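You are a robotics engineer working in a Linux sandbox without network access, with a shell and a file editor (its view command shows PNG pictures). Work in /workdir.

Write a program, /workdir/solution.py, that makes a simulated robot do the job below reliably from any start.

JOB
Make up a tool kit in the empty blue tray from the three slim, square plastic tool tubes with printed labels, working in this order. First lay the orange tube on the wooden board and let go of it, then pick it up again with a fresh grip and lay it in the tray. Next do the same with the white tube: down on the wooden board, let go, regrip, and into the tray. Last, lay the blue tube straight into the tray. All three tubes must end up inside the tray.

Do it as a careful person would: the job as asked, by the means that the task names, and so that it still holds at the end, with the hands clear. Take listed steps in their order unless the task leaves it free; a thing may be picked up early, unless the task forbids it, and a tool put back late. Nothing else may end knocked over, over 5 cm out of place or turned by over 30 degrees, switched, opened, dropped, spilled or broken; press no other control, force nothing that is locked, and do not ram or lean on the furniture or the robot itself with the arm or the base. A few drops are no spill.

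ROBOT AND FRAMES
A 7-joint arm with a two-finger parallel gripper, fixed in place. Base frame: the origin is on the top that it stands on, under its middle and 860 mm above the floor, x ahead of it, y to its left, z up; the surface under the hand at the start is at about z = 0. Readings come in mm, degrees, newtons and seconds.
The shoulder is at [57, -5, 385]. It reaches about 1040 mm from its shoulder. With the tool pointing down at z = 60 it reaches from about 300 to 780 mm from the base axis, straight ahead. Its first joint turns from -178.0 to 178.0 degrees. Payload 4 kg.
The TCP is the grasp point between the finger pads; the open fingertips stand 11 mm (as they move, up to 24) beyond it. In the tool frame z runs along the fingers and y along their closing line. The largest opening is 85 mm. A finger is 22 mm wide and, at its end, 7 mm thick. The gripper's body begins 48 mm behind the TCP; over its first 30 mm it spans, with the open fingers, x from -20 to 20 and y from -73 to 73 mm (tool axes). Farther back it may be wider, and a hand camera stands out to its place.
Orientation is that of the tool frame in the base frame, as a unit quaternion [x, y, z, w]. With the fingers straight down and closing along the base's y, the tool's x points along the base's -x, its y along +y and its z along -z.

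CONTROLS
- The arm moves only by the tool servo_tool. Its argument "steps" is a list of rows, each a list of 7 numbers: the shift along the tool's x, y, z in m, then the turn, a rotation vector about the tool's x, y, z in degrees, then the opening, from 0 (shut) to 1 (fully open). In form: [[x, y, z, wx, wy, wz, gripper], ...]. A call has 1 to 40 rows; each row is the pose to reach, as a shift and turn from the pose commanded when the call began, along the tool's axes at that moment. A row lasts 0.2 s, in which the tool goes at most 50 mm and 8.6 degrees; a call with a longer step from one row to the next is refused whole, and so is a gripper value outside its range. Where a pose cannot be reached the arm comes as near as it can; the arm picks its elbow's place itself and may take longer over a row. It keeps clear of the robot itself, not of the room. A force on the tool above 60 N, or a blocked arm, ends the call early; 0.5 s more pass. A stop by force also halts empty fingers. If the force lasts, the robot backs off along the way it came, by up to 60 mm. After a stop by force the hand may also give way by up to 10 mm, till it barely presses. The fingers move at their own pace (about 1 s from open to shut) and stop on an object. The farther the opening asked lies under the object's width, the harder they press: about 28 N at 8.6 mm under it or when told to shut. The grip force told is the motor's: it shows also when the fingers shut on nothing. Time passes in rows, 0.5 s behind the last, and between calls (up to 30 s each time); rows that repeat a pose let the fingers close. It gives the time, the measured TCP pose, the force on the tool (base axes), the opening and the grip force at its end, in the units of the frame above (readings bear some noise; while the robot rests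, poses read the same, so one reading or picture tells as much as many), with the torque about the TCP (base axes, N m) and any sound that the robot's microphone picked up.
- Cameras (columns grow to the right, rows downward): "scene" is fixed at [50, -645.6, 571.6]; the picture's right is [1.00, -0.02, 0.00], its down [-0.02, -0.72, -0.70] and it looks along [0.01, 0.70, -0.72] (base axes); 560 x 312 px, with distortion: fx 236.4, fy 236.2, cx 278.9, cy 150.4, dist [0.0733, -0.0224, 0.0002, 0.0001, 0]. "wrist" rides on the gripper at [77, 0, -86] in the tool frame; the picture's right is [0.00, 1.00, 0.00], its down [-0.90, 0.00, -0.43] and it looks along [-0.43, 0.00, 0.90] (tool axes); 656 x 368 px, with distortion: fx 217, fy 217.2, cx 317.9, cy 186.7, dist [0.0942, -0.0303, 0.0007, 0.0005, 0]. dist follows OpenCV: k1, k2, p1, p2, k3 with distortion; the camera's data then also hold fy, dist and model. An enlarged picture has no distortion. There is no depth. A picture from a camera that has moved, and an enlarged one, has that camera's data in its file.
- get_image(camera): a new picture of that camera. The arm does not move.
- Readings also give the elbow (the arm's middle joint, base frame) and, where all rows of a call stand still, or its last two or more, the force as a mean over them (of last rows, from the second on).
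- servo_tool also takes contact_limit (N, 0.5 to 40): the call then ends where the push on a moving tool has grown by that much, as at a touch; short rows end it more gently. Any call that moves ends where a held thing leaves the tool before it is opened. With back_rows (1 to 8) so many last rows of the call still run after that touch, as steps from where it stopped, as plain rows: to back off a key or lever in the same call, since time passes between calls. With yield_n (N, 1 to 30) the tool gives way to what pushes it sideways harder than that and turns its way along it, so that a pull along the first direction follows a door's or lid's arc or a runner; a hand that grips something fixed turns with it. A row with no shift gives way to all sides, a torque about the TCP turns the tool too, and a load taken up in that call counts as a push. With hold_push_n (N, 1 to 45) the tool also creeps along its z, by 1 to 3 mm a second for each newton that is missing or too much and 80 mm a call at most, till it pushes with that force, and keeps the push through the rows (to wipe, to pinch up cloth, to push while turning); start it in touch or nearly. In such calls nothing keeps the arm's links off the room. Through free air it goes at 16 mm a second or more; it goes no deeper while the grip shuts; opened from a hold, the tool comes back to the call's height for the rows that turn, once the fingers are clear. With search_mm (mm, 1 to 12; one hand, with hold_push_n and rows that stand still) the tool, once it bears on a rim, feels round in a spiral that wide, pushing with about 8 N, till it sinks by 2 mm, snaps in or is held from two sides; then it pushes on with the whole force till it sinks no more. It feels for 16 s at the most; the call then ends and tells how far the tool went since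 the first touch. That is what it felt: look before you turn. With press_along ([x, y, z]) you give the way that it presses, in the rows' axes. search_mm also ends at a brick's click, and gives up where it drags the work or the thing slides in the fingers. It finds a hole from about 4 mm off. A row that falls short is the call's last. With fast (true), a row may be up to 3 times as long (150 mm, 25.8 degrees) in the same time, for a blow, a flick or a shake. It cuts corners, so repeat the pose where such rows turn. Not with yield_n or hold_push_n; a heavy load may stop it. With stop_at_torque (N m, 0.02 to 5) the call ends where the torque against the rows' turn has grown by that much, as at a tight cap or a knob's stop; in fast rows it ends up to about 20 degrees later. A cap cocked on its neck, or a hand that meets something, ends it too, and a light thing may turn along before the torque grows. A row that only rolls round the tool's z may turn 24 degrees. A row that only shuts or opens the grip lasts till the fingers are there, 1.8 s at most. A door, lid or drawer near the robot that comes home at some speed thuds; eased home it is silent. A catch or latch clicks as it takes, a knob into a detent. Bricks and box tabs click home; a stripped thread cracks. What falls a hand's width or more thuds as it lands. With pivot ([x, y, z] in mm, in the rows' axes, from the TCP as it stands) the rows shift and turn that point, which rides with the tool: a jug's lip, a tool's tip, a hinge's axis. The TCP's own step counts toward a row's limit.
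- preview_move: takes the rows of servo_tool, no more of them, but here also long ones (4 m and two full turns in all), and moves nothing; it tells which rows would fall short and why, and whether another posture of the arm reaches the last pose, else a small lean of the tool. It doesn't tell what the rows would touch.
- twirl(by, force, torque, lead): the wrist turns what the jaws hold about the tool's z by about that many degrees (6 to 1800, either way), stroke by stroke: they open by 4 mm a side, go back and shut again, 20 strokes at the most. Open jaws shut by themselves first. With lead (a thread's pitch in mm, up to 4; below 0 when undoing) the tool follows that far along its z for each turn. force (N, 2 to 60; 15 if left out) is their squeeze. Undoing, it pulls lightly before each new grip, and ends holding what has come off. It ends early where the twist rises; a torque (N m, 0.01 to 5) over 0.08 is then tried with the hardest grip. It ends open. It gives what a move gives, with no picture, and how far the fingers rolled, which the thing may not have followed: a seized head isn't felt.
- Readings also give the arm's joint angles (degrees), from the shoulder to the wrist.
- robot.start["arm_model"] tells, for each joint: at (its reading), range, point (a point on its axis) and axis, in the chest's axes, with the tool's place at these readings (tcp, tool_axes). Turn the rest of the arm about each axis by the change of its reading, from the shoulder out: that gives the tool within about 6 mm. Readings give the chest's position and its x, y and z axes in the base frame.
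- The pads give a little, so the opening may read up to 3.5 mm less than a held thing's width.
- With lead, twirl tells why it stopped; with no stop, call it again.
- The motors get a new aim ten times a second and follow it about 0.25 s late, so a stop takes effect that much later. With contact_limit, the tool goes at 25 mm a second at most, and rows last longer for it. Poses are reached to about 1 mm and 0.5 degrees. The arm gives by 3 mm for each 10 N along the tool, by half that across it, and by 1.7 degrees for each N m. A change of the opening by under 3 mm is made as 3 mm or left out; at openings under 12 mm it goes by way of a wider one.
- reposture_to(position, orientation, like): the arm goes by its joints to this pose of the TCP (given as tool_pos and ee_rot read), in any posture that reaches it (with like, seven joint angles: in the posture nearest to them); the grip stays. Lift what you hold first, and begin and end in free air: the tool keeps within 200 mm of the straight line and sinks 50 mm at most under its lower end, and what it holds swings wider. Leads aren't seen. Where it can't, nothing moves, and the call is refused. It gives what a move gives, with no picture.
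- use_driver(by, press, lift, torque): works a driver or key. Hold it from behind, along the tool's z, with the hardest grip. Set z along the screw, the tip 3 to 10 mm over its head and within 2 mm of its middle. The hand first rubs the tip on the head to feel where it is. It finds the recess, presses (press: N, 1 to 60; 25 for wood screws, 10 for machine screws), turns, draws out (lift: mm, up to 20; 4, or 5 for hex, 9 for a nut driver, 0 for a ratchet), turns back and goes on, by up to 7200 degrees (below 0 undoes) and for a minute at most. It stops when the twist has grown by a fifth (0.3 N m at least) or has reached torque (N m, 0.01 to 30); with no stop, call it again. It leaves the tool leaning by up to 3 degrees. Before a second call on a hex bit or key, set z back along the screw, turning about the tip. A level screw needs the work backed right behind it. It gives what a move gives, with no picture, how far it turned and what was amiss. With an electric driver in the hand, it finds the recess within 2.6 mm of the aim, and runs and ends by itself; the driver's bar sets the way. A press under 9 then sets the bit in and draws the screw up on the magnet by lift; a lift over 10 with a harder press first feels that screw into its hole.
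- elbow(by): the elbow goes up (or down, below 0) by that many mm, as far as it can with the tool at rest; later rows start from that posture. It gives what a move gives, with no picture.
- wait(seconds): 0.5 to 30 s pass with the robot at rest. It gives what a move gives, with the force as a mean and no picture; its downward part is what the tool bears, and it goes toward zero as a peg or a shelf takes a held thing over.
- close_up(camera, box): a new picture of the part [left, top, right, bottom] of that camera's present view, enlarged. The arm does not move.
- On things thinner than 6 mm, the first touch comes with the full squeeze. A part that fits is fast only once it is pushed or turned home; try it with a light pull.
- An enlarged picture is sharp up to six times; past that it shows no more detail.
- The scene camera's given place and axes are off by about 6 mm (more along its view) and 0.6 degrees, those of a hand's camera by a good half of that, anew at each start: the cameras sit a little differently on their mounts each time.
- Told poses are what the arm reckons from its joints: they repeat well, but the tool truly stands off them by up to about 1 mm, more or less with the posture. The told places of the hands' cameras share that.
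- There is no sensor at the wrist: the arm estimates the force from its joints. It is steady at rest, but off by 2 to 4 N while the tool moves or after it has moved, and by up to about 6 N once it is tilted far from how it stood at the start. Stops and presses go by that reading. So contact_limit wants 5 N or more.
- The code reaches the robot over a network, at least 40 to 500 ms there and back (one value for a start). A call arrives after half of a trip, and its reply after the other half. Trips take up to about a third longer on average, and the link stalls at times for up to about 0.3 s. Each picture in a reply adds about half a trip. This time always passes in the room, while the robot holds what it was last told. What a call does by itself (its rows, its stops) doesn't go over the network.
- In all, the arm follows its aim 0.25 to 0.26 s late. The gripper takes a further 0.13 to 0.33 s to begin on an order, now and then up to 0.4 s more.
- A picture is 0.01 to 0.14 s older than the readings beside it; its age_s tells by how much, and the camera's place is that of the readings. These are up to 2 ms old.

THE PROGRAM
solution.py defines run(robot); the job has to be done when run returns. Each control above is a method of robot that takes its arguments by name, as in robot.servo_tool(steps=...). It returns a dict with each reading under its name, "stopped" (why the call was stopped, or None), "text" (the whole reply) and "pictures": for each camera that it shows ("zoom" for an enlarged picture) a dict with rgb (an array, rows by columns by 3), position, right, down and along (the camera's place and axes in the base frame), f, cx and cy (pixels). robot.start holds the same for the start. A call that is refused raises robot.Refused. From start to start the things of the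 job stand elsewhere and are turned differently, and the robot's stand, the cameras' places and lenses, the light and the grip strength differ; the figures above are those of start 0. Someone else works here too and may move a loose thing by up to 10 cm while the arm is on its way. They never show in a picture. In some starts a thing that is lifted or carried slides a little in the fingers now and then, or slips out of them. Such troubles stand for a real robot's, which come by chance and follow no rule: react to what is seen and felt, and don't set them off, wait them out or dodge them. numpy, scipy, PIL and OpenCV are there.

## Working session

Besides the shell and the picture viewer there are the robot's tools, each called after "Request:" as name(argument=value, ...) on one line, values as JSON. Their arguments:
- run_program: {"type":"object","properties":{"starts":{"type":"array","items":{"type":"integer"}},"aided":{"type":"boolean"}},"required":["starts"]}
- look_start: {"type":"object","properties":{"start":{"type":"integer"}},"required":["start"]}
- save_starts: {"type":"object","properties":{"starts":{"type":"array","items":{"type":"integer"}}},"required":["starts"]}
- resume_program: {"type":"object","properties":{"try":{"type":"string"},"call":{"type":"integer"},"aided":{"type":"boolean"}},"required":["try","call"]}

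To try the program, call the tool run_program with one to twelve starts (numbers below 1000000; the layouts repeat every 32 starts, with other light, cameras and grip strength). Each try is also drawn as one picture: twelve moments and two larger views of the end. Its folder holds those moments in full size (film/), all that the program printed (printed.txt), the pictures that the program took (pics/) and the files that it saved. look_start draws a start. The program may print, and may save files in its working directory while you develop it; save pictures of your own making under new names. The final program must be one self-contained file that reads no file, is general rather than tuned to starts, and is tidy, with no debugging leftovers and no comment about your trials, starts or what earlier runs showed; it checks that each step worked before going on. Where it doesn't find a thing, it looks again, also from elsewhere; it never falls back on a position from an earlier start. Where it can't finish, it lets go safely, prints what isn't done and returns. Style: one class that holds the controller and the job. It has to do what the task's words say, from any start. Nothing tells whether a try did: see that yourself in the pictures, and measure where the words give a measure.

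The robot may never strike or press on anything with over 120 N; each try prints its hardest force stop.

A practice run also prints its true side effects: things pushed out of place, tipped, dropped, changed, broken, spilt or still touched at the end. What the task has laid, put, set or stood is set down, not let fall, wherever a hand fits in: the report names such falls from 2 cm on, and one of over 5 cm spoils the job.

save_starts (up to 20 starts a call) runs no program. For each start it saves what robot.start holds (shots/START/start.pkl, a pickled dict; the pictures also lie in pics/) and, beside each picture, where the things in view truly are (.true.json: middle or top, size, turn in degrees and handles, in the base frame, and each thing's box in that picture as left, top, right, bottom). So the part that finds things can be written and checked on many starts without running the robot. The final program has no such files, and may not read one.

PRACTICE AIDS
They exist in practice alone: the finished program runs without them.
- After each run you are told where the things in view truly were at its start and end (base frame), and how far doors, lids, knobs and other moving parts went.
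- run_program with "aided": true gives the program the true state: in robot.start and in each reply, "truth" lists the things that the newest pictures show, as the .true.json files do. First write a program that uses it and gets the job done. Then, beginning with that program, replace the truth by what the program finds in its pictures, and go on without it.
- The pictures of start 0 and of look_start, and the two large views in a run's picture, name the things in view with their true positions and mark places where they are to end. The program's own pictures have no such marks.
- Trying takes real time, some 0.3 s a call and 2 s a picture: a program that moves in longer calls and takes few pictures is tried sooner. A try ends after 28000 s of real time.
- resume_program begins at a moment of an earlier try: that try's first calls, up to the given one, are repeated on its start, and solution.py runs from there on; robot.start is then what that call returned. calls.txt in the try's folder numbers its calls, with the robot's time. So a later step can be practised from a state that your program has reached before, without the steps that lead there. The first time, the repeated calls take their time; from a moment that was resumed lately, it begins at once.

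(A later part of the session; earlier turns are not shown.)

```bash
cd /workdir && ls dev runs | head -80 && cat dev/build.sh dev/head.py dev/see.py
```

```text
dev:
act.py
build.sh
core.py
data.py
ed.py
geo.py
head.py
job.py
m_scene0.png
m_scene1.png
m_wrist0.png
m_wrist1.png
see.py
t1.py
t2.py
t3.py
t4.py
t5.py
t6.py
t7.py
tab.py
v.png
wrap.py

runs:
002_start1
004_start20
005_start1
005_start25
006_start32
006_start33
006_start34
006_start35
006_start38
006_start40
006_start42
006_start45
006_start55
006_start57
006_start60
006_start61
cd /workdir
cat dev/head.py dev/see.py dev/act.py dev/job.py > dev/core.py
if [ "$1" = final ]; then grep -v '#DEV' dev/core.py > solution.py; else cat dev/core.py dev/wrap.py > solution.py; fi
python3 -c "import ast;ast.parse(open('solution.py').read())"
"""Makes up a tool kit: three tool tubes go into the blue tray, two of them by way of the board.

Lengths are in mm and angles in degrees, in the base frame unless said otherwise.
A box has a centre, axes (as columns) and a size.
A pose of the hand is [x, y, z, turn, lean x, lean y]: the TCP, the camera's heading counted from
the arm's own (close to the last joint's angle), and how far the fingers lean from straight down.
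"""
import itertools
from types import SimpleNamespace

import cv2
import numpy as np
from scipy import ndimage, optimize
from scipy.spatial.transform import Rotation

# The things: length, width and height, and other measures.
TUBE = np.array([120.0, 18.0, 18.0])
BOARD = np.array([420.0, 270.0, 30.0])
TRAY = np.array([260.0, 140.0, 35.0])
TRAY_WALL = 4.0
TRAY_FLOOR = 4.0
LID_RADIUS = 16.0
BOTTLE_RADIUS = 41.0
BOTTLE_HEIGHT = 292.0
PART_HEIGHT = 35.0          # allowed for whatever else lies on the board

# The hand and the arm.
FULL_OPENING = 85.0
GRIP_OPENING = 6.0          # far enough under a tube's width for a firm grip
RELEASE_OPENING = 27.0
MAX_TURN = 140.0            # beyond this the arm swings its elbow out to spare the wrist
MIN_RADIUS = 265.0          # from the first joint's axis
MAX_AZIMUTH = 98.0          # the stand's post is behind this
CARRY_HEIGHT = 120.0        # TCP heights
HOVER_HEIGHT = 95.0         # above a grasp
CLEAR_HEIGHT = 370.0        # over everything on the bench
SURVEY_HEIGHT = 450.0

STEPS = (("orange", "board"), ("orange", "tray"), ("white", "board"), ("white", "tray"), ("blue", "tray"))
CORNERS = np.array(list(itertools.product((-0.5, 0.5), repeat=3)))
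PLAN_AREA = (-300.0, 900.0, -820.0, 920.0)      # x and y range of the plan views


class ToolKitJob:
    """Finds the things with the cameras, moves the arm among them and does the job."""

    def __init__(self, robot):
        self.robot = robot
        self.reading = robot.start
        self.opening = FULL_OPENING     # as last asked for
        self.held = None                # the held tube's box, in the tool frame
        self.board = None
        self.tray = None
        self.upstand = None
        self.tubes = {}                 # the tubes that lie somewhere, by colour
        self.parts = []                 # what else lies on the board
        self.bottles = []
        if "arm_model" not in robot.start: return #DEV
        model = robot.start["arm_model"]
        joints = np.array(model["point"]) + robot.start["chest position"]
        self.shoulder = np.array([joints[0, 0], joints[0, 1], joints[1, 2]])
        self.hand_length = np.linalg.norm(np.subtract(model["tcp"], model["point"][5]))
        self.wrist_reach = np.linalg.norm(joints[3] - joints[1]) + np.linalg.norm(joints[5] - joints[3]) - 15

    # ------------------------------------------------------------------ geometry

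    @staticmethod
    def wrap(angle):
        return (angle + 180.0) % 360.0 - 180.0

    @staticmethod
    def ramp(value, zero, one):
        return np.clip((value - zero) / (one - zero), 0.0, 1.0)

    @staticmethod
    def heading(vector):
        return np.degrees(np.arctan2(vector[..., 1], vector[..., 0]))

    @staticmethod
    def direction(angle):
        return np.stack([np.cos(np.radians(angle)), np.sin(np.radians(angle))], -1)

    @staticmethod
    def box(x, y, foot, yaw, size):
        """An upright box that stands at height foot."""
        cos, sin = np.cos(np.radians(yaw)), np.sin(np.radians(yaw))
        return SimpleNamespace(centre=np.array([x, y, foot + size[2] / 2]), size=np.asarray(size, float),
                               axes=np.array([[cos, -sin, 0.0], [sin, cos, 0.0], [0.0, 0.0, 1.0]]))

    @staticmethod
    def corners(box):
        return box.centre + (CORNERS * box.size) @ box.axes.T

    @staticmethod
    def inset(box, xy):
        """How far these places lie inside the outline of an upright box."""
        local = (np.asarray(xy)[..., :2] - box.centre[:2]) @ box.axes[:2, :2]
        return (box.size[:2] / 2 - np.abs(local)).min(axis=-1)

    def surface(self, xy):
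        """Height of the bench, the board or the tray's floor under these places."""
        height = np.zeros(np.shape(xy)[:-1])
        for box, top in ((self.tray, TRAY_FLOOR), (self.board, BOARD[2])):
            if box is not None:
                height = np.where(self.inset(box, xy) > 0, top, height)
        return height

    # ------------------------------------------------------------------ pictures

    def make_view(self, picture):
        """A picture without distortion, with its colours and the pixels that the hand leaves free."""
        rgb = picture["rgb"]
        lens = np.array([[picture["f"], 0, picture["cx"]],
                         [0, picture.get("fy", picture["f"]), picture["cy"]], [0, 0, 1.0]])
        shown = np.ones(rgb.shape[:2], np.uint8)
        if "dist" in picture:
            rgb, shown = (cv2.undistort(image, lens, np.asarray(picture["dist"], float))
                          for image in (rgb, shown))
        rgb = cv2.GaussianBlur(rgb.astype(np.float32) / 255, (0, 0), 0.7)
        hue, saturation, value = cv2.split(cv2.cvtColor(rgb, cv2.COLOR_RGB2HSV))
        light = float(np.percentile(value, 85))
        dark = (value < 0.42 * light) & (np.ptp(rgb, axis=2) < 0.1)
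        dark[:len(dark) // 2] = False
        labels = ndimage.label(dark | (shown == 0))[0]
        hand = np.isin(labels, labels[-1][labels[-1] > 0]) & dark
        hidden = ndimage.binary_dilation(hand, iterations=4) | ndimage.binary_dilation(shown == 0, iterations=2)
        axes = np.array([picture["right"], picture["down"], picture["along"]])
        lab = cv2.cvtColor(rgb, cv2.COLOR_RGB2Lab) / np.float32(light)
        return SimpleNamespace(rgb=rgb, lab=lab, hue=hue, saturation=saturation, value=value, light=light,
                               free=(~hidden).astype(np.float32), matrix=lens @ axes, f=picture["f"],
                               position=np.asarray(picture["position"], float))

    @staticmethod
    def project(view, points):
        rays = (points - view.position) @ view.matrix.T
        return np.clip(rays[..., :2] / np.maximum(rays[..., 2:], 1e-3), -2e4, 2e4).astype(np.float32)

    @staticmethod
    def sample(image, pixels):
        grid = pixels if pixels.ndim == 3 else pixels[None]
        values = cv2.remap(image, grid.astype(np.float32), None, cv2.INTER_LINEAR)
        return values.reshape(pixels.shape[:-1] + image.shape[2:])

    def outline_mask(self, view, points):
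        mask = np.zeros(view.hue.shape, np.uint8)
        cv2.fillConvexPoly(mask, cv2.convexHull(np.rint(self.project(view, points)).astype(np.int32)), 1)
        return mask > 0

    def tint(self, view, low, high, saturation):
        """How well each pixel falls into a range of hues, from 0 to 1."""
        return (self.ramp(view.hue, low - 3, low + 3) * self.ramp(view.hue, high + 3, high - 3)
                * self.ramp(view.saturation, saturation - 0.05, saturation + 0.05)
                * self.ramp(view.value, 0.12 * view.light, 0.22 * view.light))

    def paleness(self, view):
        return (self.ramp(view.saturation, 0.21, 0.13)
                * self.ramp(view.value, 0.45 * view.light, 0.6 * view.light))

    @staticmethod
    def highlights(view, width, print_width=1):
        """By how much patches up to this many pixels wide are whiter than what is round them."""
        white = cv2.morphologyEx(view.rgb.min(axis=2), cv2.MORPH_CLOSE, np.ones((print_width,) * 2, np.uint8))
        disc = cv2.getStructuringElement(cv2.MORPH_ELLIPSE, (width, width))
        return cv2.morphologyEx(white, cv2.MORPH_TOPHAT, disc) / view.light

    def wood(self, view):
        return self.tint(view, 22, 75, 0.16) * self.ramp(view.value, 0.35 * view.light, 0.5 * view.light)

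    def tray_blue(self, view):
        return self.tint(view, 186, 232, 0.33)

    def orange_plastic(self, view):
        """Orange that is redder than the board."""
        board = self.outline_mask(view, self.corners(self.board)) & (view.free > 0)
        wood = board & (self.wood(view) > 0.5)
        limit = min(np.median(view.hue[wood]) - 6.5, 38.0) if wood.sum() > 3000 else 28.0
        return np.where(board, self.tint(view, 3, limit, 0.2), self.tint(view, 3, 38, 0.27))

    def blue_plastic(self, view):
        """Blue that is not the tray's walls, and darker than the tray's floor."""
        blue = self.tint(view, 200, 250, 0.22)
        inner = self.box(*self.tray.centre[:2], TRAY_FLOOR, self.heading(self.tray.axes[:, 0]),
                         TRAY - [16, 16, TRAY_FLOOR])
        corners = self.corners(inner)
        floor = self.outline_mask(view, corners[::2]) & self.outline_mask(view, corners[1::2])
        walls = ndimage.binary_dilation(self.outline_mask(view, self.corners(self.tray)), iterations=2) & ~floor
        bare = floor & (self.tray_blue(view) > 0.5)
        if bare.any():
            green = np.percentile(view.rgb[..., 1][bare], 60)
            blue = np.where(floor, blue * self.ramp(view.rgb[..., 1], 0.92 * green, 0.82 * green), blue)
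        return np.where(walls, 0, blue)

    def tube_maps(self, view, colour):
        """The pixels of a tube's own colour, and those together with the white label and its print."""
        scale = view.f / max(view.position[2] - TUBE[2], 90.0)
        print_width = max(3, int(5 * scale) | 1)
        white = self.paleness(view) * self.ramp(self.highlights(view, int(36 * scale) | 1, print_width), 0.03, 0.1)
        own = white if colour == "white" else (self.orange_plastic if colour == "orange" else self.blue_plastic)(view)
        square = np.ones((print_width, print_width), np.uint8)
        whole = own if colour == "white" else np.minimum(own + white, 1)
        return own.astype(np.float32), cv2.morphologyEx(whole.astype(np.float32), cv2.MORPH_CLOSE, square)

    # ------------------------------------------------------------------ finding things

    @staticmethod
    def plan_grid(cell, area=PLAN_AREA):
        return np.stack(np.meshgrid(np.arange(area[0], area[1], cell), np.arange(area[2], area[3], cell)), -1)

    def plan_view(self, views, maps, grid, height):
        """The mean of the views' maps, seen from above at this height, and how many views show each cell."""
        points = np.dstack([grid, np.broadcast_to(height, grid.shape[:2])])
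        total, count = np.zeros((2, *grid.shape[:2]), np.float32)
        for view, image in zip(views, maps):
            pixels = self.project(view, points)
            free = self.sample(view.free, pixels)
            total += free * self.sample(image, pixels)
            count += free
        return total / np.maximum(count, 1e-3), count

    def match_rectangle(self, plan, grid, size, gap, band, allowed=True, number=1):
        """Places (x, y, yaw) where a rectangle of this size stands out best in a plan view."""
        cell = grid[0, 1, 0] - grid[0, 0, 0]
        reach = int((np.hypot(*size[:2]) / 2 + gap + band) / cell) + 1
        offsets = np.stack(np.meshgrid(*[np.arange(-reach, reach + 1) * cell] * 2), -1)
        yaws = np.arange(0.0, 180.0, 6.0)
        scores = []
        for yaw in yaws:
            beyond = np.abs(offsets @ self.box(0, 0, 0, yaw, size).axes[:2, :2]) - size[:2] / 2
            inside = beyond.max(-1) < 0
            kernel = inside / inside.sum()
            for side in (0, 1):
                strip = (beyond[..., side] > gap) & (beyond[..., side] < gap + band) & (beyond[..., 1 - side] < 0)
                kernel -= 0.5 * strip / strip.sum()
            scores.append(cv2.filter2D(plan, -1, kernel.astype(np.float32), borderType=cv2.BORDER_CONSTANT))
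        best, turn = np.max(scores, 0) * allowed, np.argmax(scores, 0)
        places = []
        while len(places) < number and best.max() > 0.2:
            at = np.unravel_index(best.argmax(), best.shape)
            places.append(np.array([*grid[at], yaws[turn[at]]]))
            best[np.linalg.norm(grid - grid[at], axis=-1) < size[0] / 3] = 0
        return places

    def edge_contrast(self, view, image, box, band):
        """The contrast along a box's outline: inside minus outside in a map, or any change in a colour picture."""
        hull = cv2.convexHull(self.project(view, self.corners(box)), clockwise=False)[:, 0]
        edges = np.roll(hull, -1, 0) - hull
        lengths = np.linalg.norm(edges, axis=1) + 1e-6
        share = (np.arange(24) + 0.5) / 24
        points = (hull[:, None] + edges[:, None] * share[:, None]).reshape(-1, 2)
        normals = np.repeat(edges[:, ::-1] * [1, -1] / lengths[:, None], len(share), 0)
        pixels = max(1.2, band * view.f / np.linalg.norm(box.centre - view.position))
        probes = points + normals * pixels * np.array([-1.0, -0.4, 0.4, 1.0])[:, None, None]
        values = self.sample(image, probes)
        contrast = values[:2].mean(0) - values[2:].mean(0)
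        if image.ndim == 3:
            contrast = np.tanh(np.linalg.norm(contrast, axis=1) / 25)
        free = self.sample(view.free, probes).min(0)
        weights = np.repeat(np.sqrt(lengths) / np.sqrt(lengths).sum(), len(share)) / len(share)
        return SimpleNamespace(total=weights @ (contrast * free), seen=weights @ free, contrast=contrast * free,
                               weights=weights, points=points, normals=normals)

    def fit_box(self, views, maps, make_box, start, steps, bands, stiffness=0.0):
        """Adjusts the numbers that make a box till its outline lies on the maps' edges."""
        def misfit(change, band):
            box = make_box(start + change * steps)
            totals = [self.edge_contrast(view, image, box, band).total for view, image in zip(views, maps)]
            return stiffness * (change @ change) - sum(totals)

        change = np.zeros(len(start))
        for band in bands:
            simplex = np.vstack([change, change + np.eye(len(start)) * band / bands[0]])
            change = optimize.minimize(misfit, change, (band,), "Nelder-Mead",
                                       options={"initial_simplex": simplex, "xatol": 0.02, "fatol": 1e-3}).x
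        return make_box(start + change * steps)

    def find_slab(self, views, colour_map, size):
        """The board or the tray, or None where too little of its outline is seen."""
        maps = [colour_map(view).astype(np.float32) for view in views]
        grid = self.plan_grid(6.0)
        plan = self.plan_view(views, maps, grid, 0.7 * size[2])[0]
        best, best_score = None, 0.45
        for place in self.match_rectangle(plan, grid, size, 10, 25, number=2):
            box = self.fit_box(views, maps, lambda p: self.box(p[0], p[1], 0, p[2], size),
                               place, np.array([10.0, 10.0, 3.0]), (14, 6, 2.5))
            edges = [self.edge_contrast(view, image, box, 8) for view, image in zip(views, maps)]
            score = sum(edge.total for edge in edges) / max(sum(edge.seen for edge in edges), 0.6)
            if score > best_score:
                best, best_score = box, score
                best.score = score
        return best

    def tube_score(self, view, maps, box):
        """How surely this box is the tube: filled with its colour and label, and edged on all sides."""
        own, whole = maps
        spots = np.array([[x, y, 0.3] for x in np.linspace(-0.44, 0.44, 19) for y in (-0.2, 0, 0.2)])
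        pixels = self.project(view, box.centre + (spots * box.size) @ box.axes.T)
        if self.sample(view.free, pixels).mean() < 0.9 or self.sample(own, pixels).mean() < 0.22:
            return 0.0
        edge = self.edge_contrast(view, view.lab, box, 5)
        scale = view.f / np.linalg.norm(box.centre - view.position)
        ends_here = 1 - self.sample(own, edge.points + edge.normals * 6 * scale)
        axis = (pixels[-2] - pixels[1]) / np.linalg.norm(pixels[-2] - pixels[1])
        sides = []
        for way in (axis, -axis, axis[::-1] * [1, -1], axis[::-1] * [-1, 1]):
            facing = edge.weights * (edge.normals @ way > 0.7)
            sides.append(facing @ (edge.contrast * ends_here) / max(facing.sum(), 1e-6))
        return self.sample(whole, pixels).mean() * (np.mean(sides) + min(sides)) / 2

    def find_tube(self, views, colour):
        """The tube of this colour as it lies in these views, or None."""
        maps = [self.tube_maps(view, colour) for view in views]
        span = 1.6 * max(view.position[2] for view in views)
        spots = np.array([view.position[:2] for view in views])
        low, high = spots.min(0) - span, spots.max(0) + span
        grid = self.plan_grid(3.0, (max(low[0], PLAN_AREA[0]), min(high[0], PLAN_AREA[1]),
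                                    max(low[1], PLAN_AREA[2]), min(high[1], PLAN_AREA[3])))
        height = self.surface(grid) + 0.75 * TUBE[2]
        own, whole = (self.plan_view(views, layer, grid, height)[0] for layer in zip(*maps))
        allowed = cv2.dilate(own, np.ones((13, 13), np.uint8)) > 0.3
        best, best_score = None, 0.5; self.dbg=[]
        for place in self.match_rectangle(whole, grid, TUBE - [4, 2, 0], 7, 9, allowed, number=4):
            foot = float(self.surface(place[:2]))
            rough = self.box(place[0], place[1], foot, place[2], TUBE)
            shown = [self.sample(view.free, self.project(view, self.corners(rough))).mean() for view in views]
            ranks = [np.linalg.norm(view.position - rough.centre) + 2000 * (1 - part)
                     for view, part in zip(views, shown)]
            for i in np.argsort(ranks)[:2]:
                box = self.fit_box([views[i]], [views[i].lab], lambda p: self.box(p[0], p[1], foot, p[2], TUBE),
                                   place, np.array([4.0, 4.0, 3.0]), (7, 3.5, 2))
                score = self.tube_score(views[i], maps[i], box)
                self.dbg.append((round(score,2),box.centre.round()))
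                if score > best_score:
                    best, best_score = box, score
                    best.score = score
        return best

    def find_parts(self, views):
        """Boxes round whatever covers the board."""
        grid = self.plan_grid(4.0)
        plan, count = self.plan_view(views, [self.wood(view) for view in views], grid, BOARD[2])
        covered = (plan < 0.5) & (count > 0.5) & (self.inset(self.board, grid) > 12)
        labels, number = ndimage.label(ndimage.binary_opening(ndimage.binary_fill_holes(covered), iterations=2))
        parts = []
        for label in range(1, number + 1):
            (x, y), (length, width), yaw = cv2.minAreaRect(grid[labels == label].astype(np.float32))
            parts.append(self.box(x, y, BOARD[2], yaw, [length + 4, width + 4, PART_HEIGHT]))
        return parts

    def find_bottles(self, views):
        """The bottles' axes, by their lids: discs that all views show white at a lid's height."""
        grid = self.plan_grid(5.0)
        bright = [self.highlights(view, 51) for view in views]
        white = [self.paleness(view) * self.ramp(view.value, 0.7 * view.light, 0.9 * view.light) for view in views]
        radii = np.hypot(*np.mgrid[-6:7, -6:7]) * 5.0
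        disc, ring = radii < LID_RADIUS - 4, (radii > LID_RADIUS + 4) & (radii < LID_RADIUS + 14)
        disc, ring = (np.float32(kernel / kernel.sum()) for kernel in (disc, ring))
        heights = BOTTLE_HEIGHT + np.array([-10.0, -2.0, 6.0])
        scores = []
        for height in heights:
            contrast, count, whiteness = 0.0, 0, 1.0
            for view, *maps in zip(views, bright, white):
                (spots, free), (pale, _) = (self.plan_view([view], [image], grid, height) for image in maps)
                shown = cv2.filter2D(free, -1, disc) > 0.9
                contrast = contrast + shown * cv2.filter2D(spots, -1, disc - ring)
                whiteness = np.minimum(whiteness, np.where(shown, cv2.filter2D(pale, -1, disc), 1))
                count = count + shown
            scores.append(contrast / np.maximum(count, 1) * whiteness * (count > 1))
        best = np.max(scores, 0)
        bottles, limit = [], max(0.15, 0.35 * best.max())
        while best.max() > limit:
            at = np.unravel_index(best.argmax(), best.shape)
            bottles.append(self.box(*grid[at], 0, 0, [0, 0, BOTTLE_HEIGHT]))
            best[np.linalg.norm(grid - grid[at], axis=-1) < 1.6 * BOTTLE_RADIUS] = 0
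        return bottles

    def find_upstand(self, views):
        """The bench's upstand, by its pale top edge: a long line on which the views agree at one height."""
        grid = self.plan_grid(5.0)
        maps = [self.ramp(self.highlights(view, 17), 0.04, 0.16) * self.ramp(view.saturation, 0.3, 0.2)
                for view in views]
        best, best_length = None, 200.0
        for height in np.arange(70.0, 260.0, 8.0):
            plan, count = self.plan_view(views, maps, grid, height)
            marked = (plan > 0.5) & (count > 1.9)
            points, weights = grid[marked], plan[marked]
            for yaw in np.arange(0.0, 180.0, 1.0) if len(points) else ():
                offsets = points @ self.direction(yaw + 90)
                votes = np.bincount(((offsets - offsets.min()) / 5).astype(int), weights)
                votes = np.convolve(votes, np.ones(3))
                length = votes.max() * 5 / 3
                if length > best_length:
                    middle = offsets.min() + (votes.argmax() - 0.5) * 5
                    best, best_length = (points[np.abs(offsets - middle) < 12], height), length
        if best is None:
            return None
        points, height = best
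        along = np.linalg.svd(points - points.mean(0), full_matrices=False)[2][0]
        box = self.box(*points.mean(0), 0, self.heading(along), [3000, 16, height + 6])
        box.score = best_length
        return box
```

```bash
cd /workdir && cat dev/act.py
```

```text
    # ------------------------------------------------------------------ poses

    def azimuth(self, place):
        return self.heading(place[..., :2] - self.shoulder[:2])

    def radius(self, place):
        return np.linalg.norm(place[..., :2] - self.shoulder[:2], axis=-1)

    def frames(self, poses):
        """The tool's axes at these poses."""
        yaw = np.radians(self.azimuth(poses) + poses[:, 3])
        cos, sin, zero = np.cos(yaw), np.sin(yaw), np.zeros(len(poses))
        down = np.stack([cos, sin, zero, sin, -cos, zero, zero, zero, zero - 1], -1).reshape(-1, 3, 3)
        lean = Rotation.from_rotvec(np.column_stack([poses[:, 5], -poses[:, 4], zero]), degrees=True)
        return lean.as_matrix() @ down

    def within_reach(self, poses):
        """The poses, leaning outward as far as the arm needs to reach them."""
        poses = np.array(poses, float)
        outward = self.direction(self.azimuth(poses))
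        for _ in range(4):
            wrist = poses[:, :3] - self.hand_length * self.frames(poses)[:, :, 2] - self.shoulder
            span = np.sqrt(np.maximum(self.wrist_reach ** 2 - wrist[:, 2] ** 2, 0))
            excess = np.maximum(np.linalg.norm(wrist[:, :2], axis=1) - span, 0)
            poses[:, 4:] += outward * np.degrees(excess / self.hand_length)[:, None]
        return poses

    def poses_for(self, targets, yaws, leans, offsets):
        """Poses that bring points of the tool frame (offsets) to the targets, the camera heading at yaws."""
        poses = np.column_stack([targets, np.zeros(len(targets)), leans])
        for _ in range(3):
            poses[:, 3] = self.wrap(yaws - self.azimuth(poses))
            poses[:, :3] = targets - np.einsum("nij,nj->ni", self.frames(poses), offsets)
            poses[:, 4:] = leans
            poses = self.within_reach(poses)
        poses[:, 3] = self.wrap(yaws - self.azimuth(poses))
        return poses

    def tool(self):
        """The TCP and the tool's axes as they read now."""
        return np.array(self.reading["tool_pos"], float), Rotation.from_quat(self.reading["ee_rot"]).as_matrix()

    def pose(self):
        place, axes = self.tool()
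        lean = self.direction(self.heading(axes[:, 2])) * np.degrees(np.arccos(min(1.0, -axes[2, 2])))
        upright = Rotation.from_rotvec([-lean[1], lean[0], 0], degrees=True).apply(axes[:, 0])
        joint = self.reading["joint angles"][6]
        turn = joint + self.wrap(self.heading(upright) - self.azimuth(place) - joint)
        return np.array([*place, turn, *lean])

    @staticmethod
    def at_height(pose, height):
        return np.array([*pose[:2], height, *pose[3:]])

    # ------------------------------------------------------------------ room round the hand

    @staticmethod
    def fingertip(opening):
        """How far the fingertips stand beyond the TCP."""
        return np.sqrt(57.5 ** 2 - (opening / 2 - 5.5) ** 2) - 33.4

    def hand_shape(self, opening):
        """The hand and the held tube as discs (x, y, z, radius) in the tool frame."""
        half, tip = opening / 2, self.fingertip(opening)
        finger = [(8, half + 3.5, tip, 4), (4, half + 8, tip - 5, 4), (8, half + 3.5, tip - 36, 4),
                  (14, half + 8, tip - 37, 6), (5, half + 24, tip - 43, 8),
                  (5, (half + 83) / 2, (tip - 110) / 2, 8), (5, 59, -67, 8), (5, 59, -90, 8)]
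        discs = [(x * i, y * j, z, r) for x, y, z, r in finger for i in (-1, 1) for j in (-1, 1)]
        discs += [(0, 0, -48, 24), (0, 0, -75, 39), (0, 0, -130, 46), (0, 0, -200, 48), (0, 0, -270, 56)]
        discs += [(-42, y, -72, 17) for y in (-8, 8)] + [(60, 0, -95, 10), (84, 0, -75, 20), (84, 0, -115, 20)]
        discs += [(55, y, z, 20) for y in (-28, 0, 28) for z in (-135, -180)]
        if self.held is not None:
            discs += [(*(self.held.centre + along * self.held.axes[:, 0] + [0, 0, 4]), 9.5)
                      for along in np.linspace(-52, 52, 9)]
        return np.array(discs, float)

    def obstacles(self):
        """Each as (box, rounding, the gap wanted beside it, the gap wanted above it)."""
        found = [(bottle, BOTTLE_RADIUS, 35, 25) for bottle in self.bottles]
        found += [(self.upstand, 0, 25, 20)] if self.upstand is not None else []
        found += [(self.board, 0, 14, 1)] if self.board is not None else []
        found += [(part, 0, 25, 8) for part in self.parts]
        found += [(tube, 0, 10, 5) for tube in self.tubes.values()]
        if self.tray is not None:
            for axis, side in itertools.product((0, 1), (-1, 1)):
                size = np.where(np.arange(3) == axis, TRAY_WALL, TRAY)
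                centre = self.tray.centre + side * (TRAY[axis] - TRAY_WALL) / 2 * self.tray.axes[:, axis]
                found.append((SimpleNamespace(centre=centre, axes=self.tray.axes, size=size), 0, 14, 4))
        return found

    def discs_at(self, poses, opening):
        shape = self.hand_shape(opening)
        return poses[:, None, :3] + shape[:, :3] @ self.frames(poses).transpose(0, 2, 1), shape[:, 3]

    @staticmethod
    def room_beside(obstacle, points, radii):
        """For each pose's discs, the narrowest gap to the obstacle as a share of the gap wanted."""
        box, rounding, beside, above = obstacle
        beyond = np.abs((points[..., :2] - box.centre[:2]) @ box.axes[:2, :2]) - box.size[:2] / 2
        long, wide = beyond[..., 0], beyond[..., 1]
        gap = np.hypot(np.maximum(long, 0), np.maximum(wide, 0)) + np.minimum(np.maximum(long, wide), 0)
        low = points[..., 2] < box.centre[2] + box.size[2] / 2 + above
        return np.where(low, gap - radii - rounding, np.inf).min(axis=1) / beside

    def room(self, poses, opening, ignoring=None):
        """1 where a pose has all the room wanted, 0 where it touches something or the arm cannot take it."""
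        points, radii = self.discs_at(poses, opening)
        shares = [self.room_beside(item, points, radii) for item in self.obstacles() if item[0] is not ignoring]
        shares += [(self.radius(poses) - MIN_RADIUS + 40) / 40, (MAX_AZIMUTH + 12 - np.abs(self.azimuth(poses))) / 8]
        return np.minimum(np.min(shares, axis=0), 1.0)

    # ------------------------------------------------------------------ moving

    def line(self, start, end, step):
        """Poses along the straight way, at most this far and a quarter as many degrees apart."""
        shares = np.linspace(0, 1, 41)[:, None]
        fine = self.within_reach(start + shares * (end - start))
        turns = Rotation.from_matrix(self.frames(fine))
        effort = np.maximum(np.linalg.norm(np.diff(fine[:, :3], axis=0), axis=1) / step,
                            np.degrees((turns[:-1].inv() * turns[1:]).magnitude()) / min(step / 4, 7.0))
        done = np.append(0, np.cumsum(effort + 1e-6))
        count = int(np.ceil(done[-1]))
        marks = np.linspace(0, done[-1], count + 1)
        if count > 2:
            marks = np.sort(np.append(marks, [marks[1] * 0.35, marks[-1] - marks[1] * 0.35]))
        return self.within_reach(start + np.interp(marks[1:], done, shares[:, 0])[:, None] * (end - start))

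    def move(self, target, step=None, **limits):
        """Goes straight to a pose. Tells whether it got there without a stop."""
        poses = self.line(self.pose(), np.asarray(target, float), step or (40 if self.held is None else 28))
        for first in range(0, len(poses), 39):
            part = poses[first:first + 39]
            place, axes = self.tool()
            turns = Rotation.from_matrix(axes.T @ self.frames(part)).as_rotvec(degrees=True)
            rows = np.column_stack([(part[:, :3] - place) @ axes / 1000, turns,
                                    np.full(len(part), self.opening / FULL_OPENING)]).tolist()
            self.reading = self.robot.servo_tool(steps=rows + rows[-1:], **limits)
            if self.reading["stopped"] or np.linalg.norm(self.tool()[0] - part[-1, :3]) > 6:
                return False
        return True

    def set_opening(self, opening):
        self.opening = opening
        self.reading = self.robot.servo_tool(steps=[[0, 0, 0, 0, 0, 0, opening / FULL_OPENING]] * 3)

    def holding(self):
        return self.held is not None and self.reading["opening"] > TUBE[1] - 6

    def routes(self, start, end):
        """Ways from one pose to another, as lists of poses, the shortest first."""
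        top = max(start[2], end[2])
        azimuths = np.linspace(self.azimuth(start), self.azimuth(end), 5)
        spots = [start[:2], end[:2], (start[:2] + end[:2]) / 2]
        spots += [self.shoulder[:2] + radius * self.direction(azimuth)
                  for radius in (350, 470, 590) for azimuth in azimuths]
        ways = [[end]] if abs(start[2] - end[2]) < 60 else []
        for spot in spots:
            before, after = (np.array([*spot, top, *pose[3:]]) for pose in (start, end))
            ways += [[self.at_height(start, top), before, after, self.at_height(end, top), end],
                     [self.at_height(start, top), (before + after) / 2, self.at_height(end, top), end]]
        high = max(top, CLEAR_HEIGHT)
        ways.append([self.at_height(start, high), self.at_height(end, high), end])
        ways.insert(0, [self.at_height(start, top), self.at_height(end, top), end])

        def length(way):
            steps = np.diff([start, *way], axis=0)
            return np.linalg.norm(steps[:, :4] * [1, 1, 2, 2], axis=1).round().sum()

        return sorted(ways, key=length)

    def travel(self, target):
        """Goes round the obstacles to a pose. Returns False where the held tube gets lost on the way."""
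        start, opening = self.pose(), max(self.opening, self.reading["opening"])
        target = self.within_reach([target])[0]
        enough = 0.9 * max(0.3, self.room(np.array([start, target]), opening).min())
        best, best_room = None, -np.inf
        for way in self.routes(start, target):
            poses = np.vstack([self.line(a, b, 25) for a, b in zip([start, *way], way)])
            room = self.room(poses, opening).min()
            if room > best_room + 0.02:
                best, best_room = way, room
            if room >= enough:
                break
        for pose in best:
            if np.abs(pose - self.pose()).max() > 1.0 or pose is best[-1]:
                arrived = self.move(pose)
                if self.held is not None and (not self.holding() or not arrived and not self.still_holding()):
                    return False
                if not arrived and not self.move(pose, step=15, contact_limit=10):
                    raise RuntimeError("the arm is blocked on its way")
        return True

    def still_holding(self):
        self.set_opening(self.opening)
        return self.holding()

    # ------------------------------------------------------------------ looking round

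    def look(self):
        self.reading = self.robot.get_image(camera="wrist")
        return self.make_view(self.reading["pictures"]["wrist"])

    def held_box(self, held=None):
        """The held tube's box in the base frame."""
        held = held or self.held
        place, axes = self.tool()
        return SimpleNamespace(centre=place + axes @ held.centre, axes=axes @ held.axes, size=held.size)

    def past_held_tube(self, view):
        """The view without the pixels that the held tube covers."""
        if self.held is None:
            return view
        covered = ndimage.binary_dilation(self.outline_mask(view, self.corners(self.held_box())), iterations=14)
        return SimpleNamespace(**{**vars(view), "free": view.free * ~covered})

    def overview(self, azimuth, radius=470.0):
        """A view from high above the bench."""
        outward = self.direction(np.clip(azimuth, -MAX_AZIMUTH, MAX_AZIMUTH))
        self.travel(np.array([*(self.shoulder[:2] + radius * outward), SURVEY_HEIGHT, 0, *(12 * outward)]))
        return self.past_held_tube(self.look())

    def sweep_azimuths(self):
        """Directions from which the bench is seen whole, starting at the end nearer to the hand."""
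        azimuths = self.azimuth(self.board.centre) + np.array([-38, -12, 14, 36, 54, 70, 86])
        azimuths = np.unique(np.clip(azimuths, -MAX_AZIMUTH, MAX_AZIMUTH))
        return azimuths[::-1] if self.azimuth(self.pose()) > azimuths.mean() else azimuths

    def survey(self):
        """Rises clear of everything and finds the things and the obstacles."""
        if not self.move(self.at_height(self.pose(), CLEAR_HEIGHT + 10), step=25):
            raise RuntimeError("the hand cannot rise from its start")
        self.board = self.find_slab([self.make_view(self.robot.start["pictures"]["scene"])], self.wood, BOARD)
        for azimuth in (0, -45, 45):
            if self.board is None:
                self.board = self.find_slab([self.overview(azimuth)], self.wood, BOARD)
        if self.board is None:
            raise RuntimeError("the wooden board is not found")
        views = [self.overview(azimuth) for azimuth in self.sweep_azimuths()]
        self.board = self.find_slab(views, self.wood, BOARD) or self.board
        self.parts = self.find_parts(views)
        self.bottles = self.find_bottles(views)
        self.upstand = self.find_upstand(views)
        self.tray = self.find_slab(views, self.tray_blue, TRAY)
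        if self.tray is None:
            self.search_tray()
        for colour, _ in STEPS[::2]:
            tube = self.find_tube(views, colour)
            if tube is not None:
                self.tubes[colour] = tube

    def set_tray(self, tray):
        """Takes a new place for the tray; the tubes in it go with it."""
        if self.tray is not None:
            if tray.axes[:, 0] @ self.tray.axes[:, 0] < 0:
                tray.axes = tray.axes * [-1, -1, 1]
            turn = tray.axes @ self.tray.axes.T
            for tube in self.tubes.values():
                if self.inset(self.tray, tube.centre) > 0:
                    tube.centre, tube.axes = tray.centre + turn @ (tube.centre - self.tray.centre), turn @ tube.axes
        self.tray = tray

    def search_tray(self):
        first = [] if self.tray is None else [self.azimuth(self.tray.centre)]
        for azimuth in first + list(self.sweep_azimuths()):
            tray = self.find_slab([self.overview(azimuth, 560)], self.tray_blue, TRAY)
            if tray is not None:
                return self.set_tray(tray)
        raise RuntimeError("the blue tray is not found")

    def search_tube(self, colour, near):
        """Looks for a tube from above, first where it was last known to be."""
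        self.tubes.pop(colour, None)
        spots = [(self.azimuth(near), np.clip(self.radius(near) - 60, 330, 560))]
        spots += [(azimuth, 470) for azimuth in self.sweep_azimuths()]
        for azimuth, radius in spots:
            view = self.overview(azimuth, radius)
            tray = self.find_slab([view], self.tray_blue, TRAY)
            if tray is not None:
                self.set_tray(tray)
            tube = self.find_tube([view], colour)
            if tube is not None:
                self.tubes[colour] = tube
                return tube
        raise RuntimeError(f"the {colour} tube is not found")

    def refit_slab(self, view, slab, colour_map):
        """The board or tray fitted anew near its known place, or None where it is not there."""
        image = colour_map(view).astype(np.float32)
        start = np.array([*slab.centre[:2], self.heading(slab.axes[:, 0])])
        box = self.fit_box([view], [image], lambda p: self.box(p[0], p[1], 0, p[2], slab.size),
                           start, np.array([4.0, 4.0, 1.5]), (8, 3), stiffness=0.001)
        edge = self.edge_contrast(view, image, box, 6)
        box.score = edge.total / max(edge.seen, 0.1)
        return box if box.score > 0.6 else None

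    def measure_held(self, view):
        """Corrects the held tube's place between the fingers, where it may have slid."""
        def held(numbers):
            axes = Rotation.from_euler("y", -numbers[2], degrees=True).as_matrix()
            return SimpleNamespace(centre=np.array([numbers[0], 0, numbers[1]]), axes=axes, size=TUBE)
```

```bash
cd /workdir && cat dev/job.py dev/wrap.py dev/ed.py dev/data.py
```

```text
    # ------------------------------------------------------------------ choosing grasps and places

    def turning_cost(self, poses):
        """Speaks for little turning, and against the ends of the wrist's range."""
        return (np.abs(poses[:, 3] - self.pose()[3]) / 2500 + np.maximum(np.abs(poses[:, 3]) - 115, 0) / 200
                + 10 * (np.abs(poses[:, 3]) > MAX_TURN))

    def choose_grasp(self, tube, failed):
        """The pose and the opening with the most room: square on the tube's middle where that is possible."""
        options = itertools.product((0, 180), (0, -12, 12, -24, 24, -34, 34), (0, -6, 6, -12, 12))
        flips, shifts, rolls = np.array(list(options), float).T
        yaws = self.heading(tube.axes[:, 0]) + flips
        leans = rolls[:, None] * self.direction(yaws + 90)
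        targets = tube.centre + shifts[:, None] * tube.axes[:, 0]
        best = None
        for opening in (48, 38, 31):
            depth = self.fingertip(TUBE[1]) + 3 - TUBE[2] / 2
            offsets = np.tile([0, 0, depth], (len(targets), 1))
            poses = self.poses_for(targets, yaws, leans, offsets)
            lean = np.linalg.norm(poses[:, 4:], axis=1)
            offsets[:, 2] += 18 * np.sin(np.radians(lean))
            poses = self.poses_for(targets, yaws, leans, offsets)
            room = self.room(poses, opening, ignoring=tube)
            merit = room - np.abs(shifts) / 170 - lean / 45 - (48 - opening) / 70 - self.turning_cost(poses)
            for place in failed:
                merit -= 0.25 * (np.linalg.norm(poses[:, :2] - place[:2], axis=1) < 8)
            i = merit.argmax()
            if best is None or merit[i] > best.merit:
                best = SimpleNamespace(pose=poses[i], opening=opening, merit=merit[i], room=room[i])
        return best

    def placings(self, slab, top, spots, opening):
        """For each spot (along, across, angle) on the slab, the best pose to lay the held tube there."""
        ways = np.array(list(itertools.product((0, 180), (0, -7, 7))), float)
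        flips, rolls = np.tile(ways, (len(spots), 1)).T
        each = np.repeat(spots, len(ways), axis=0)
        yaws = self.heading(slab.axes[:, 0]) + each[:, 2] + flips
        pitch = np.clip(np.degrees(np.arcsin(self.held.axes[2, 0])), -25, 25)
        leans = pitch * self.direction(yaws) + rolls[:, None] * self.direction(yaws + 90)
        places = slab.centre[:2] + each[:, :2] @ slab.axes[:2, :2].T
        targets = np.column_stack([places, np.full(len(each), top + TUBE[2] / 2)])
        poses = self.poses_for(targets, yaws, leans, np.tile(self.held.centre, (len(each), 1)))
        lowest = (self.corners(self.held) @ self.frames(poses)[:, 2].T).min(axis=0) + poses[:, 2]
        poses[:, 2] += top - lowest
        merit = (self.room(poses, opening) - np.abs(rolls) / 50 - (top - lowest) / 60 - self.turning_cost(poses))
        best = merit.reshape(len(spots), -1).argmax(axis=1) + np.arange(len(spots)) * len(ways)
        return poses[best], merit[best], places[best], yaws[best]

    def choose_board_place(self):
        """A bare place near the board's middle, with room for the open fingers."""
        spots = np.array(list(itertools.product(range(-90, 91, 15), range(-60, 61, 15), range(0, 180, 15))), float)
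        poses, merit, _, _ = self.placings(self.board, BOARD[2], spots, 50)
        ends = np.abs(spots[:, :2]) + TUBE[0] / 2 * np.abs(self.direction(spots[:, 2]))
        merit -= np.hypot(spots[:, 0], spots[:, 1]) / 600 + ((BOARD[:2] / 2 - ends).min(axis=1) < 45)
        merit -= np.linalg.norm(poses[:, :2] - self.pose()[:2], axis=1) / 3000
        self.merit = merit.max() #DEV
        return poses[merit.argmax()]

    def choose_tray_place(self):
        """A place on the tray's floor that leaves the most room for this tube and for those still to come."""
        spots = np.array(list(itertools.product(range(-54, 55, 9), range(-42, 43, 6), (0, -15, 15, -30, 30, -45, 45))),
                         float)
        ends = np.abs(spots[:, :2]) + TUBE[0] / 2 * np.abs(self.direction(spots[:, 2]))
        spots = spots[(TRAY[:2] / 2 - ends).min(axis=1) > 12]
        poses, merit, places, yaws = self.placings(self.tray, TRAY_FLOOR, spots, RELEASE_OPENING)
        merit -= np.abs(spots[:, 2]) / 400
        keep = np.argsort(-merit)[:600]
        poses, merit, places, yaws = poses[keep], merit[keep].astype(np.float32), places[keep], yaws[keep]
        to_come = 2 - sum(self.inset(self.tray, tube.centre) > 0 for tube in self.tubes.values())
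        worth = merit
        if to_come > 0:
            points, radii = self.discs_at(poses, RELEASE_OPENING)
            low = points[:, :, 2].min(axis=0) < TRAY[2]
            after = np.array([self.room_beside((self.box(*place, TRAY_FLOOR, yaw, TUBE), 0, 10, 5),
                                               points[:, low], radii[low]) for place, yaw in zip(places, yaws)])
            after = np.minimum(after, merit).astype(np.float32)
            if to_come == 1:
                worth = np.minimum(merit, after.max(axis=1))
            else:
                worth = np.minimum(merit, [np.minimum(np.minimum(row, after).max(axis=1), row).max() for row in after])
        near = np.linalg.norm(poses[:, :2] - self.pose()[:2], axis=1) < 15
        best = np.argmax(worth + 0.2 * merit + 0.1 * near)
        self.merit = (merit[best], worth[best], spots[keep][best]) #DEV
        return poses[best]

    # ------------------------------------------------------------------ the job

    def close_to(self, pose):
        """Whether the hand stands over this pose, so that a view from here serves for it."""
        change = np.abs(pose - self.pose())
        return np.hypot(*change[:2]) < 25 and change[3] < 20

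    def pick(self, colour, failed):
        """Takes a tube and lifts it. Tells whether it is in the hand."""
        tube = self.tubes.get(colour) or self.search_tube(colour, self.pose())
        grasp = self.choose_grasp(tube, failed)
        for _ in range(6):
            self.opening = grasp.opening
            self.travel(self.at_height(grasp.pose, max(grasp.pose[2] + HOVER_HEIGHT, CARRY_HEIGHT)))
            seen = self.find_tube([self.look()], colour)
            tube = self.tubes[colour] = seen or self.search_tube(colour, tube.centre)
            grasp = self.choose_grasp(tube, failed)
            if seen is not None and self.close_to(grasp.pose):
                break
        else:
            return False
        self.opening = grasp.opening
        hover = self.at_height(grasp.pose, self.pose()[2])
        self.move(hover)
        if not self.move(grasp.pose, step=10, contact_limit=8):
            touch = self.pose()
            if touch[2] > grasp.pose[2] + 7 and not failed:
                failed.append(touch)
                self.move(hover)
                return False
            self.move(self.at_height(touch, touch[2] + 2.5))
        self.set_opening(GRIP_OPENING)
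        if not TUBE[1] - 6 < self.reading["opening"] < TUBE[1] + 9:
            failed.append(self.pose())
            self.set_opening(grasp.opening)
            self.move(hover)
            return False
        place, axes = self.tool()
        centre = (self.tubes.pop(colour).centre - place) @ axes * [1, 0, 1]
        self.held = SimpleNamespace(centre=centre, axes=np.eye(3), size=TUBE)
        self.move(self.at_height(self.pose(), self.pose()[2] + 15), step=8)
        if self.holding():
            self.move(hover, step=20)
        return self.holding()

    def lay(self, colour, goal):
        """Carries the held tube to the board or the tray and sets it down. Tells whether it got there."""
        choose = self.choose_board_place if goal == "board" else self.choose_tray_place
        pose = choose()
        for _ in range(4):
            if not self.travel(self.at_height(pose, CARRY_HEIGHT)):
                return False
            view = self.look()
            self.measure_held(view)
            view = self.past_held_tube(view)
            if goal == "tray":
                tray = self.refit_slab(view, self.tray, self.tray_blue)
                if tray is None:
                    self.search_tray()
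                else:
                    self.set_tray(tray)
            if not self.holding():
                return False
            pose = choose()
            if self.close_to(pose):
                break
        hover = self.at_height(pose, CARRY_HEIGHT)
        self.move(hover)
        self.move(self.at_height(pose, pose[2] - 4), step=8, contact_limit=6)
        if not self.holding():
            self.move(hover)
            return False
        lying = self.held_box()
        self.set_opening(RELEASE_OPENING if goal == "tray" else 48)
        self.held = None
        self.move(hover, step=20)
        self.tubes[colour] = self.box(*lying.centre[:2], float(self.surface(lying.centre)),
                                      self.heading(lying.axes[:, 0]), TUBE)
        return True

    def lies_on(self, colour, goal):
        """Looks whether the tube lies wholly on the board or in the tray."""
        tube = self.find_tube([self.look()], colour) or self.search_tube(colour, self.tubes[colour].centre)
        self.tubes[colour] = tube
        return self.inset(self.board if goal == "board" else self.tray, self.corners(tube)).min() > 0

    def transfer(self, colour, goal):
        failed = []
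        for _ in range(8):
            if self.pick(colour, failed) and self.lay(colour, goal) and self.lies_on(colour, goal):
                return
            if self.held is not None:
                dropped, self.held = self.held_box(), None
                self.tubes[colour] = self.find_tube([self.look()], colour) or self.search_tube(colour, dropped.centre)
        raise RuntimeError(f"the {colour} tube could not be laid on the {goal}")

    def run(self):
        self.survey()
        for colour, goal in STEPS:
            self.transfer(colour, goal)
        self.move(self.at_height(self.pose(), 200))


def run(robot):
    ToolKitJob(robot).run()


import pickle as _pk, traceback as _tb
_run = run
def run(robot):
    LOG=[]; T={'t':robot.start.get('truth')}
    def fmt(v):
        if isinstance(v,SimpleNamespace):
            if hasattr(v,'axes'): return '<%s y%.0f p%.0f%s>'%(np.round(v.centre,1),ToolKitJob.heading(v.axes[:,0]),np.degrees(np.arcsin(v.axes[2,0])),' s%.2f'%v.score if hasattr(v,'score') else '')
            if hasattr(v,'pose'): return '%s w%d room%.2f'%(np.round(v.pose),v.opening,v.room)
            return 'view'
        if isinstance(v,np.ndarray): return str(np.round(v))
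        if isinstance(v,(list,tuple)): return '['+','.join(fmt(x) for x in v)+']'
        if isinstance(v,float): return '%.2f'%v
        return '' if callable(v) else str(v)
    def near(b,names):
        c=[t for t in T['t'] or [] if t['name'] in names and ('centre' in t or 'tray' in t['name'])]
        if not c or b is None: return ''
        t=min(c,key=lambda t:np.linalg.norm(np.array(t.get('centre',t.get('top')))[:2]-b.centre[:2])); p=np.array(t.get('centre',t.get('top')))
        return ' ERR %s %.1f tilt %s'%(np.round(b.centre-p,1),(ToolKitJob.heading(b.axes[:,0])-t['yaw']-(90 if 'tray' in t['name'] else 0)+90)%180-90,t.get('tilt'))
    def hook(name,before=False):
        f=getattr(ToolKitJob,name,None)
        if f is None: return
        def g(self,*a,**k):
            if before: print('%6.1f >> %s %s'%(self.reading['time'],name,fmt(a)))
            r=f(self,*a,**k); x=''
            if name=='look':
                T['t']=self.reading.get('truth')
                LOG.append(dict(pic=self.reading['pictures']['wrist'],truth=T['t'],reading={k:v for k,v in self.reading.items() if k not in('pictures','truth')},world=_pk.loads(_pk.dumps({k:v for k,v in vars(self).items() if k not in('robot','reading')})),by=[s.name for s in _tb.extract_stack()[:-1] if s.name!='g'][-2:]))
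                return r
            if name=='move':
                if r: return r
                x=' now %s F%s open %.1f j%s %s'%(np.round(self.pose(),1),self.reading['ft_force'],self.reading['opening'],np.round(self.reading['joint angles']),self.reading['stopped'])
            if name=='set_opening': x=' open %.1f z %.1f F%s %s'%(self.reading['opening'],self.reading['tool_pos'][2],self.reading['ft_force'],self.reading['stopped'] or '')
            if name=='find_tube': x=near(r,['tool tube'])+' #%d'%(len(LOG)-1)
            if name=='measure_held': x=fmt(self.held)+near(self.held_box(),['tool tube'])+' #%d'%(len(LOG)-1)
            if name in('refit_slab','find_slab'): x=near(r,['blue parts tray'] if r is not None and r.size[0]<300 else ['wooden board'])
            if name.endswith('_place'): x=' merit '+fmt(self.merit if not isinstance(self.merit,tuple) else [float(self.merit[0]),float(self.merit[1]),self.merit[2]])
            print('%6.1f %s %s -> %s%s'%(self.reading['time'],name,fmt([v for v in a if isinstance(v,(str,np.ndarray,float,int))]),fmt(r),x))
            return r
        setattr(ToolKitJob,name,g)
    for n in('look','move','set_opening','find_tube','find_slab','refit_slab','find_bottles','find_upstand','find_parts','choose_grasp','choose_board_place','choose_tray_place','pick','lay','lies_on','measure_held'): hook(n)
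    for n in('transfer','search_tube','search_tray','search_board'): hook(n,True)
    try: _run(robot)
    finally: _pk.dump(LOG,open('log.pkl','wb'))
import re
def put(path,name,text):
    """replace method `name` (with its decorator) in path by text"""
    s=open(path).read()
    m=re.search(r'(    @staticmethod\n)?    def %s\(.*?(?=\n    @staticmethod\n|\n    def |\n    # -----|\n\ndef |\Z)'%name,s,re.S)
    assert m,name
    s=s[:m.start()]+(text.strip('\n')+'\n' if text.strip() else '')+s[m.end()+(0 if text.strip() else 1):]
    open(path,'w').write(s)
def sub(path,a,b):
    s=open(path).read(); assert s.count(a)==1,(s.count(a),a); open(path,'w').write(s.replace(a,b))
import pickle,glob,json,re,numpy as np
def layout(s):
    s%=32; W={'tubes':[],'lids':[]}
    for c in('scene','wrist'):
        for t in json.load(open(f'shots/{s}/pics/000_{c}.true.json'))['things']:
            if t['name']=='tool tube':
                v=[*t['centre'],t['yaw']]
                if v not in W['tubes']: W['tubes'].append(v)
            if t['name']=='wooden board' and 'top' in t: W['board']=[*t['top'],t['yaw']+3]; W['rot']=t['yaw']
            if t['name']=='blue parts tray': W['tray']=[*t['top'],t['yaw']]
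    W['tubes']=dict(zip(('orange','white','blue'),W['tubes']))
    a=np.radians(W['rot']);R=np.array([[np.cos(a),-np.sin(a)],[np.sin(a),np.cos(a)]])
    dx=-50 if s==2 else 0
    W['lids']=[R@np.array(p)+[dx,0] for p in((320,400),(230,380),(325,495),(230,475),(-30,450))]
    if s==3: W['lids']=[np.array(p) for p in((474,92),(396,142),(544,156),(463,209),(261,375))]
    W['R']=R
    W['wall']=(W['lids'][0]+R@[0,150],R@[0,1.])
    W['things']=[np.array(W['board'][:2])+R@p for p in([-100,30],[110,0])]
    return W
def surveys():
    for f in sorted(glob.glob('runs/006_start*/log.pkl')):
        s=int(re.search(r'start(\d+)',f).group(1)); yield s,pickle.load(open(f,'rb'))
def shots():
    for s in range(32): yield s,pickle.load(open(f'shots/{s}/start.pkl','rb'))['pictures']
```

```bash
cd /workdir && sh dev/build.sh && wc -l solution.py
```

```text
937 solution.py
```

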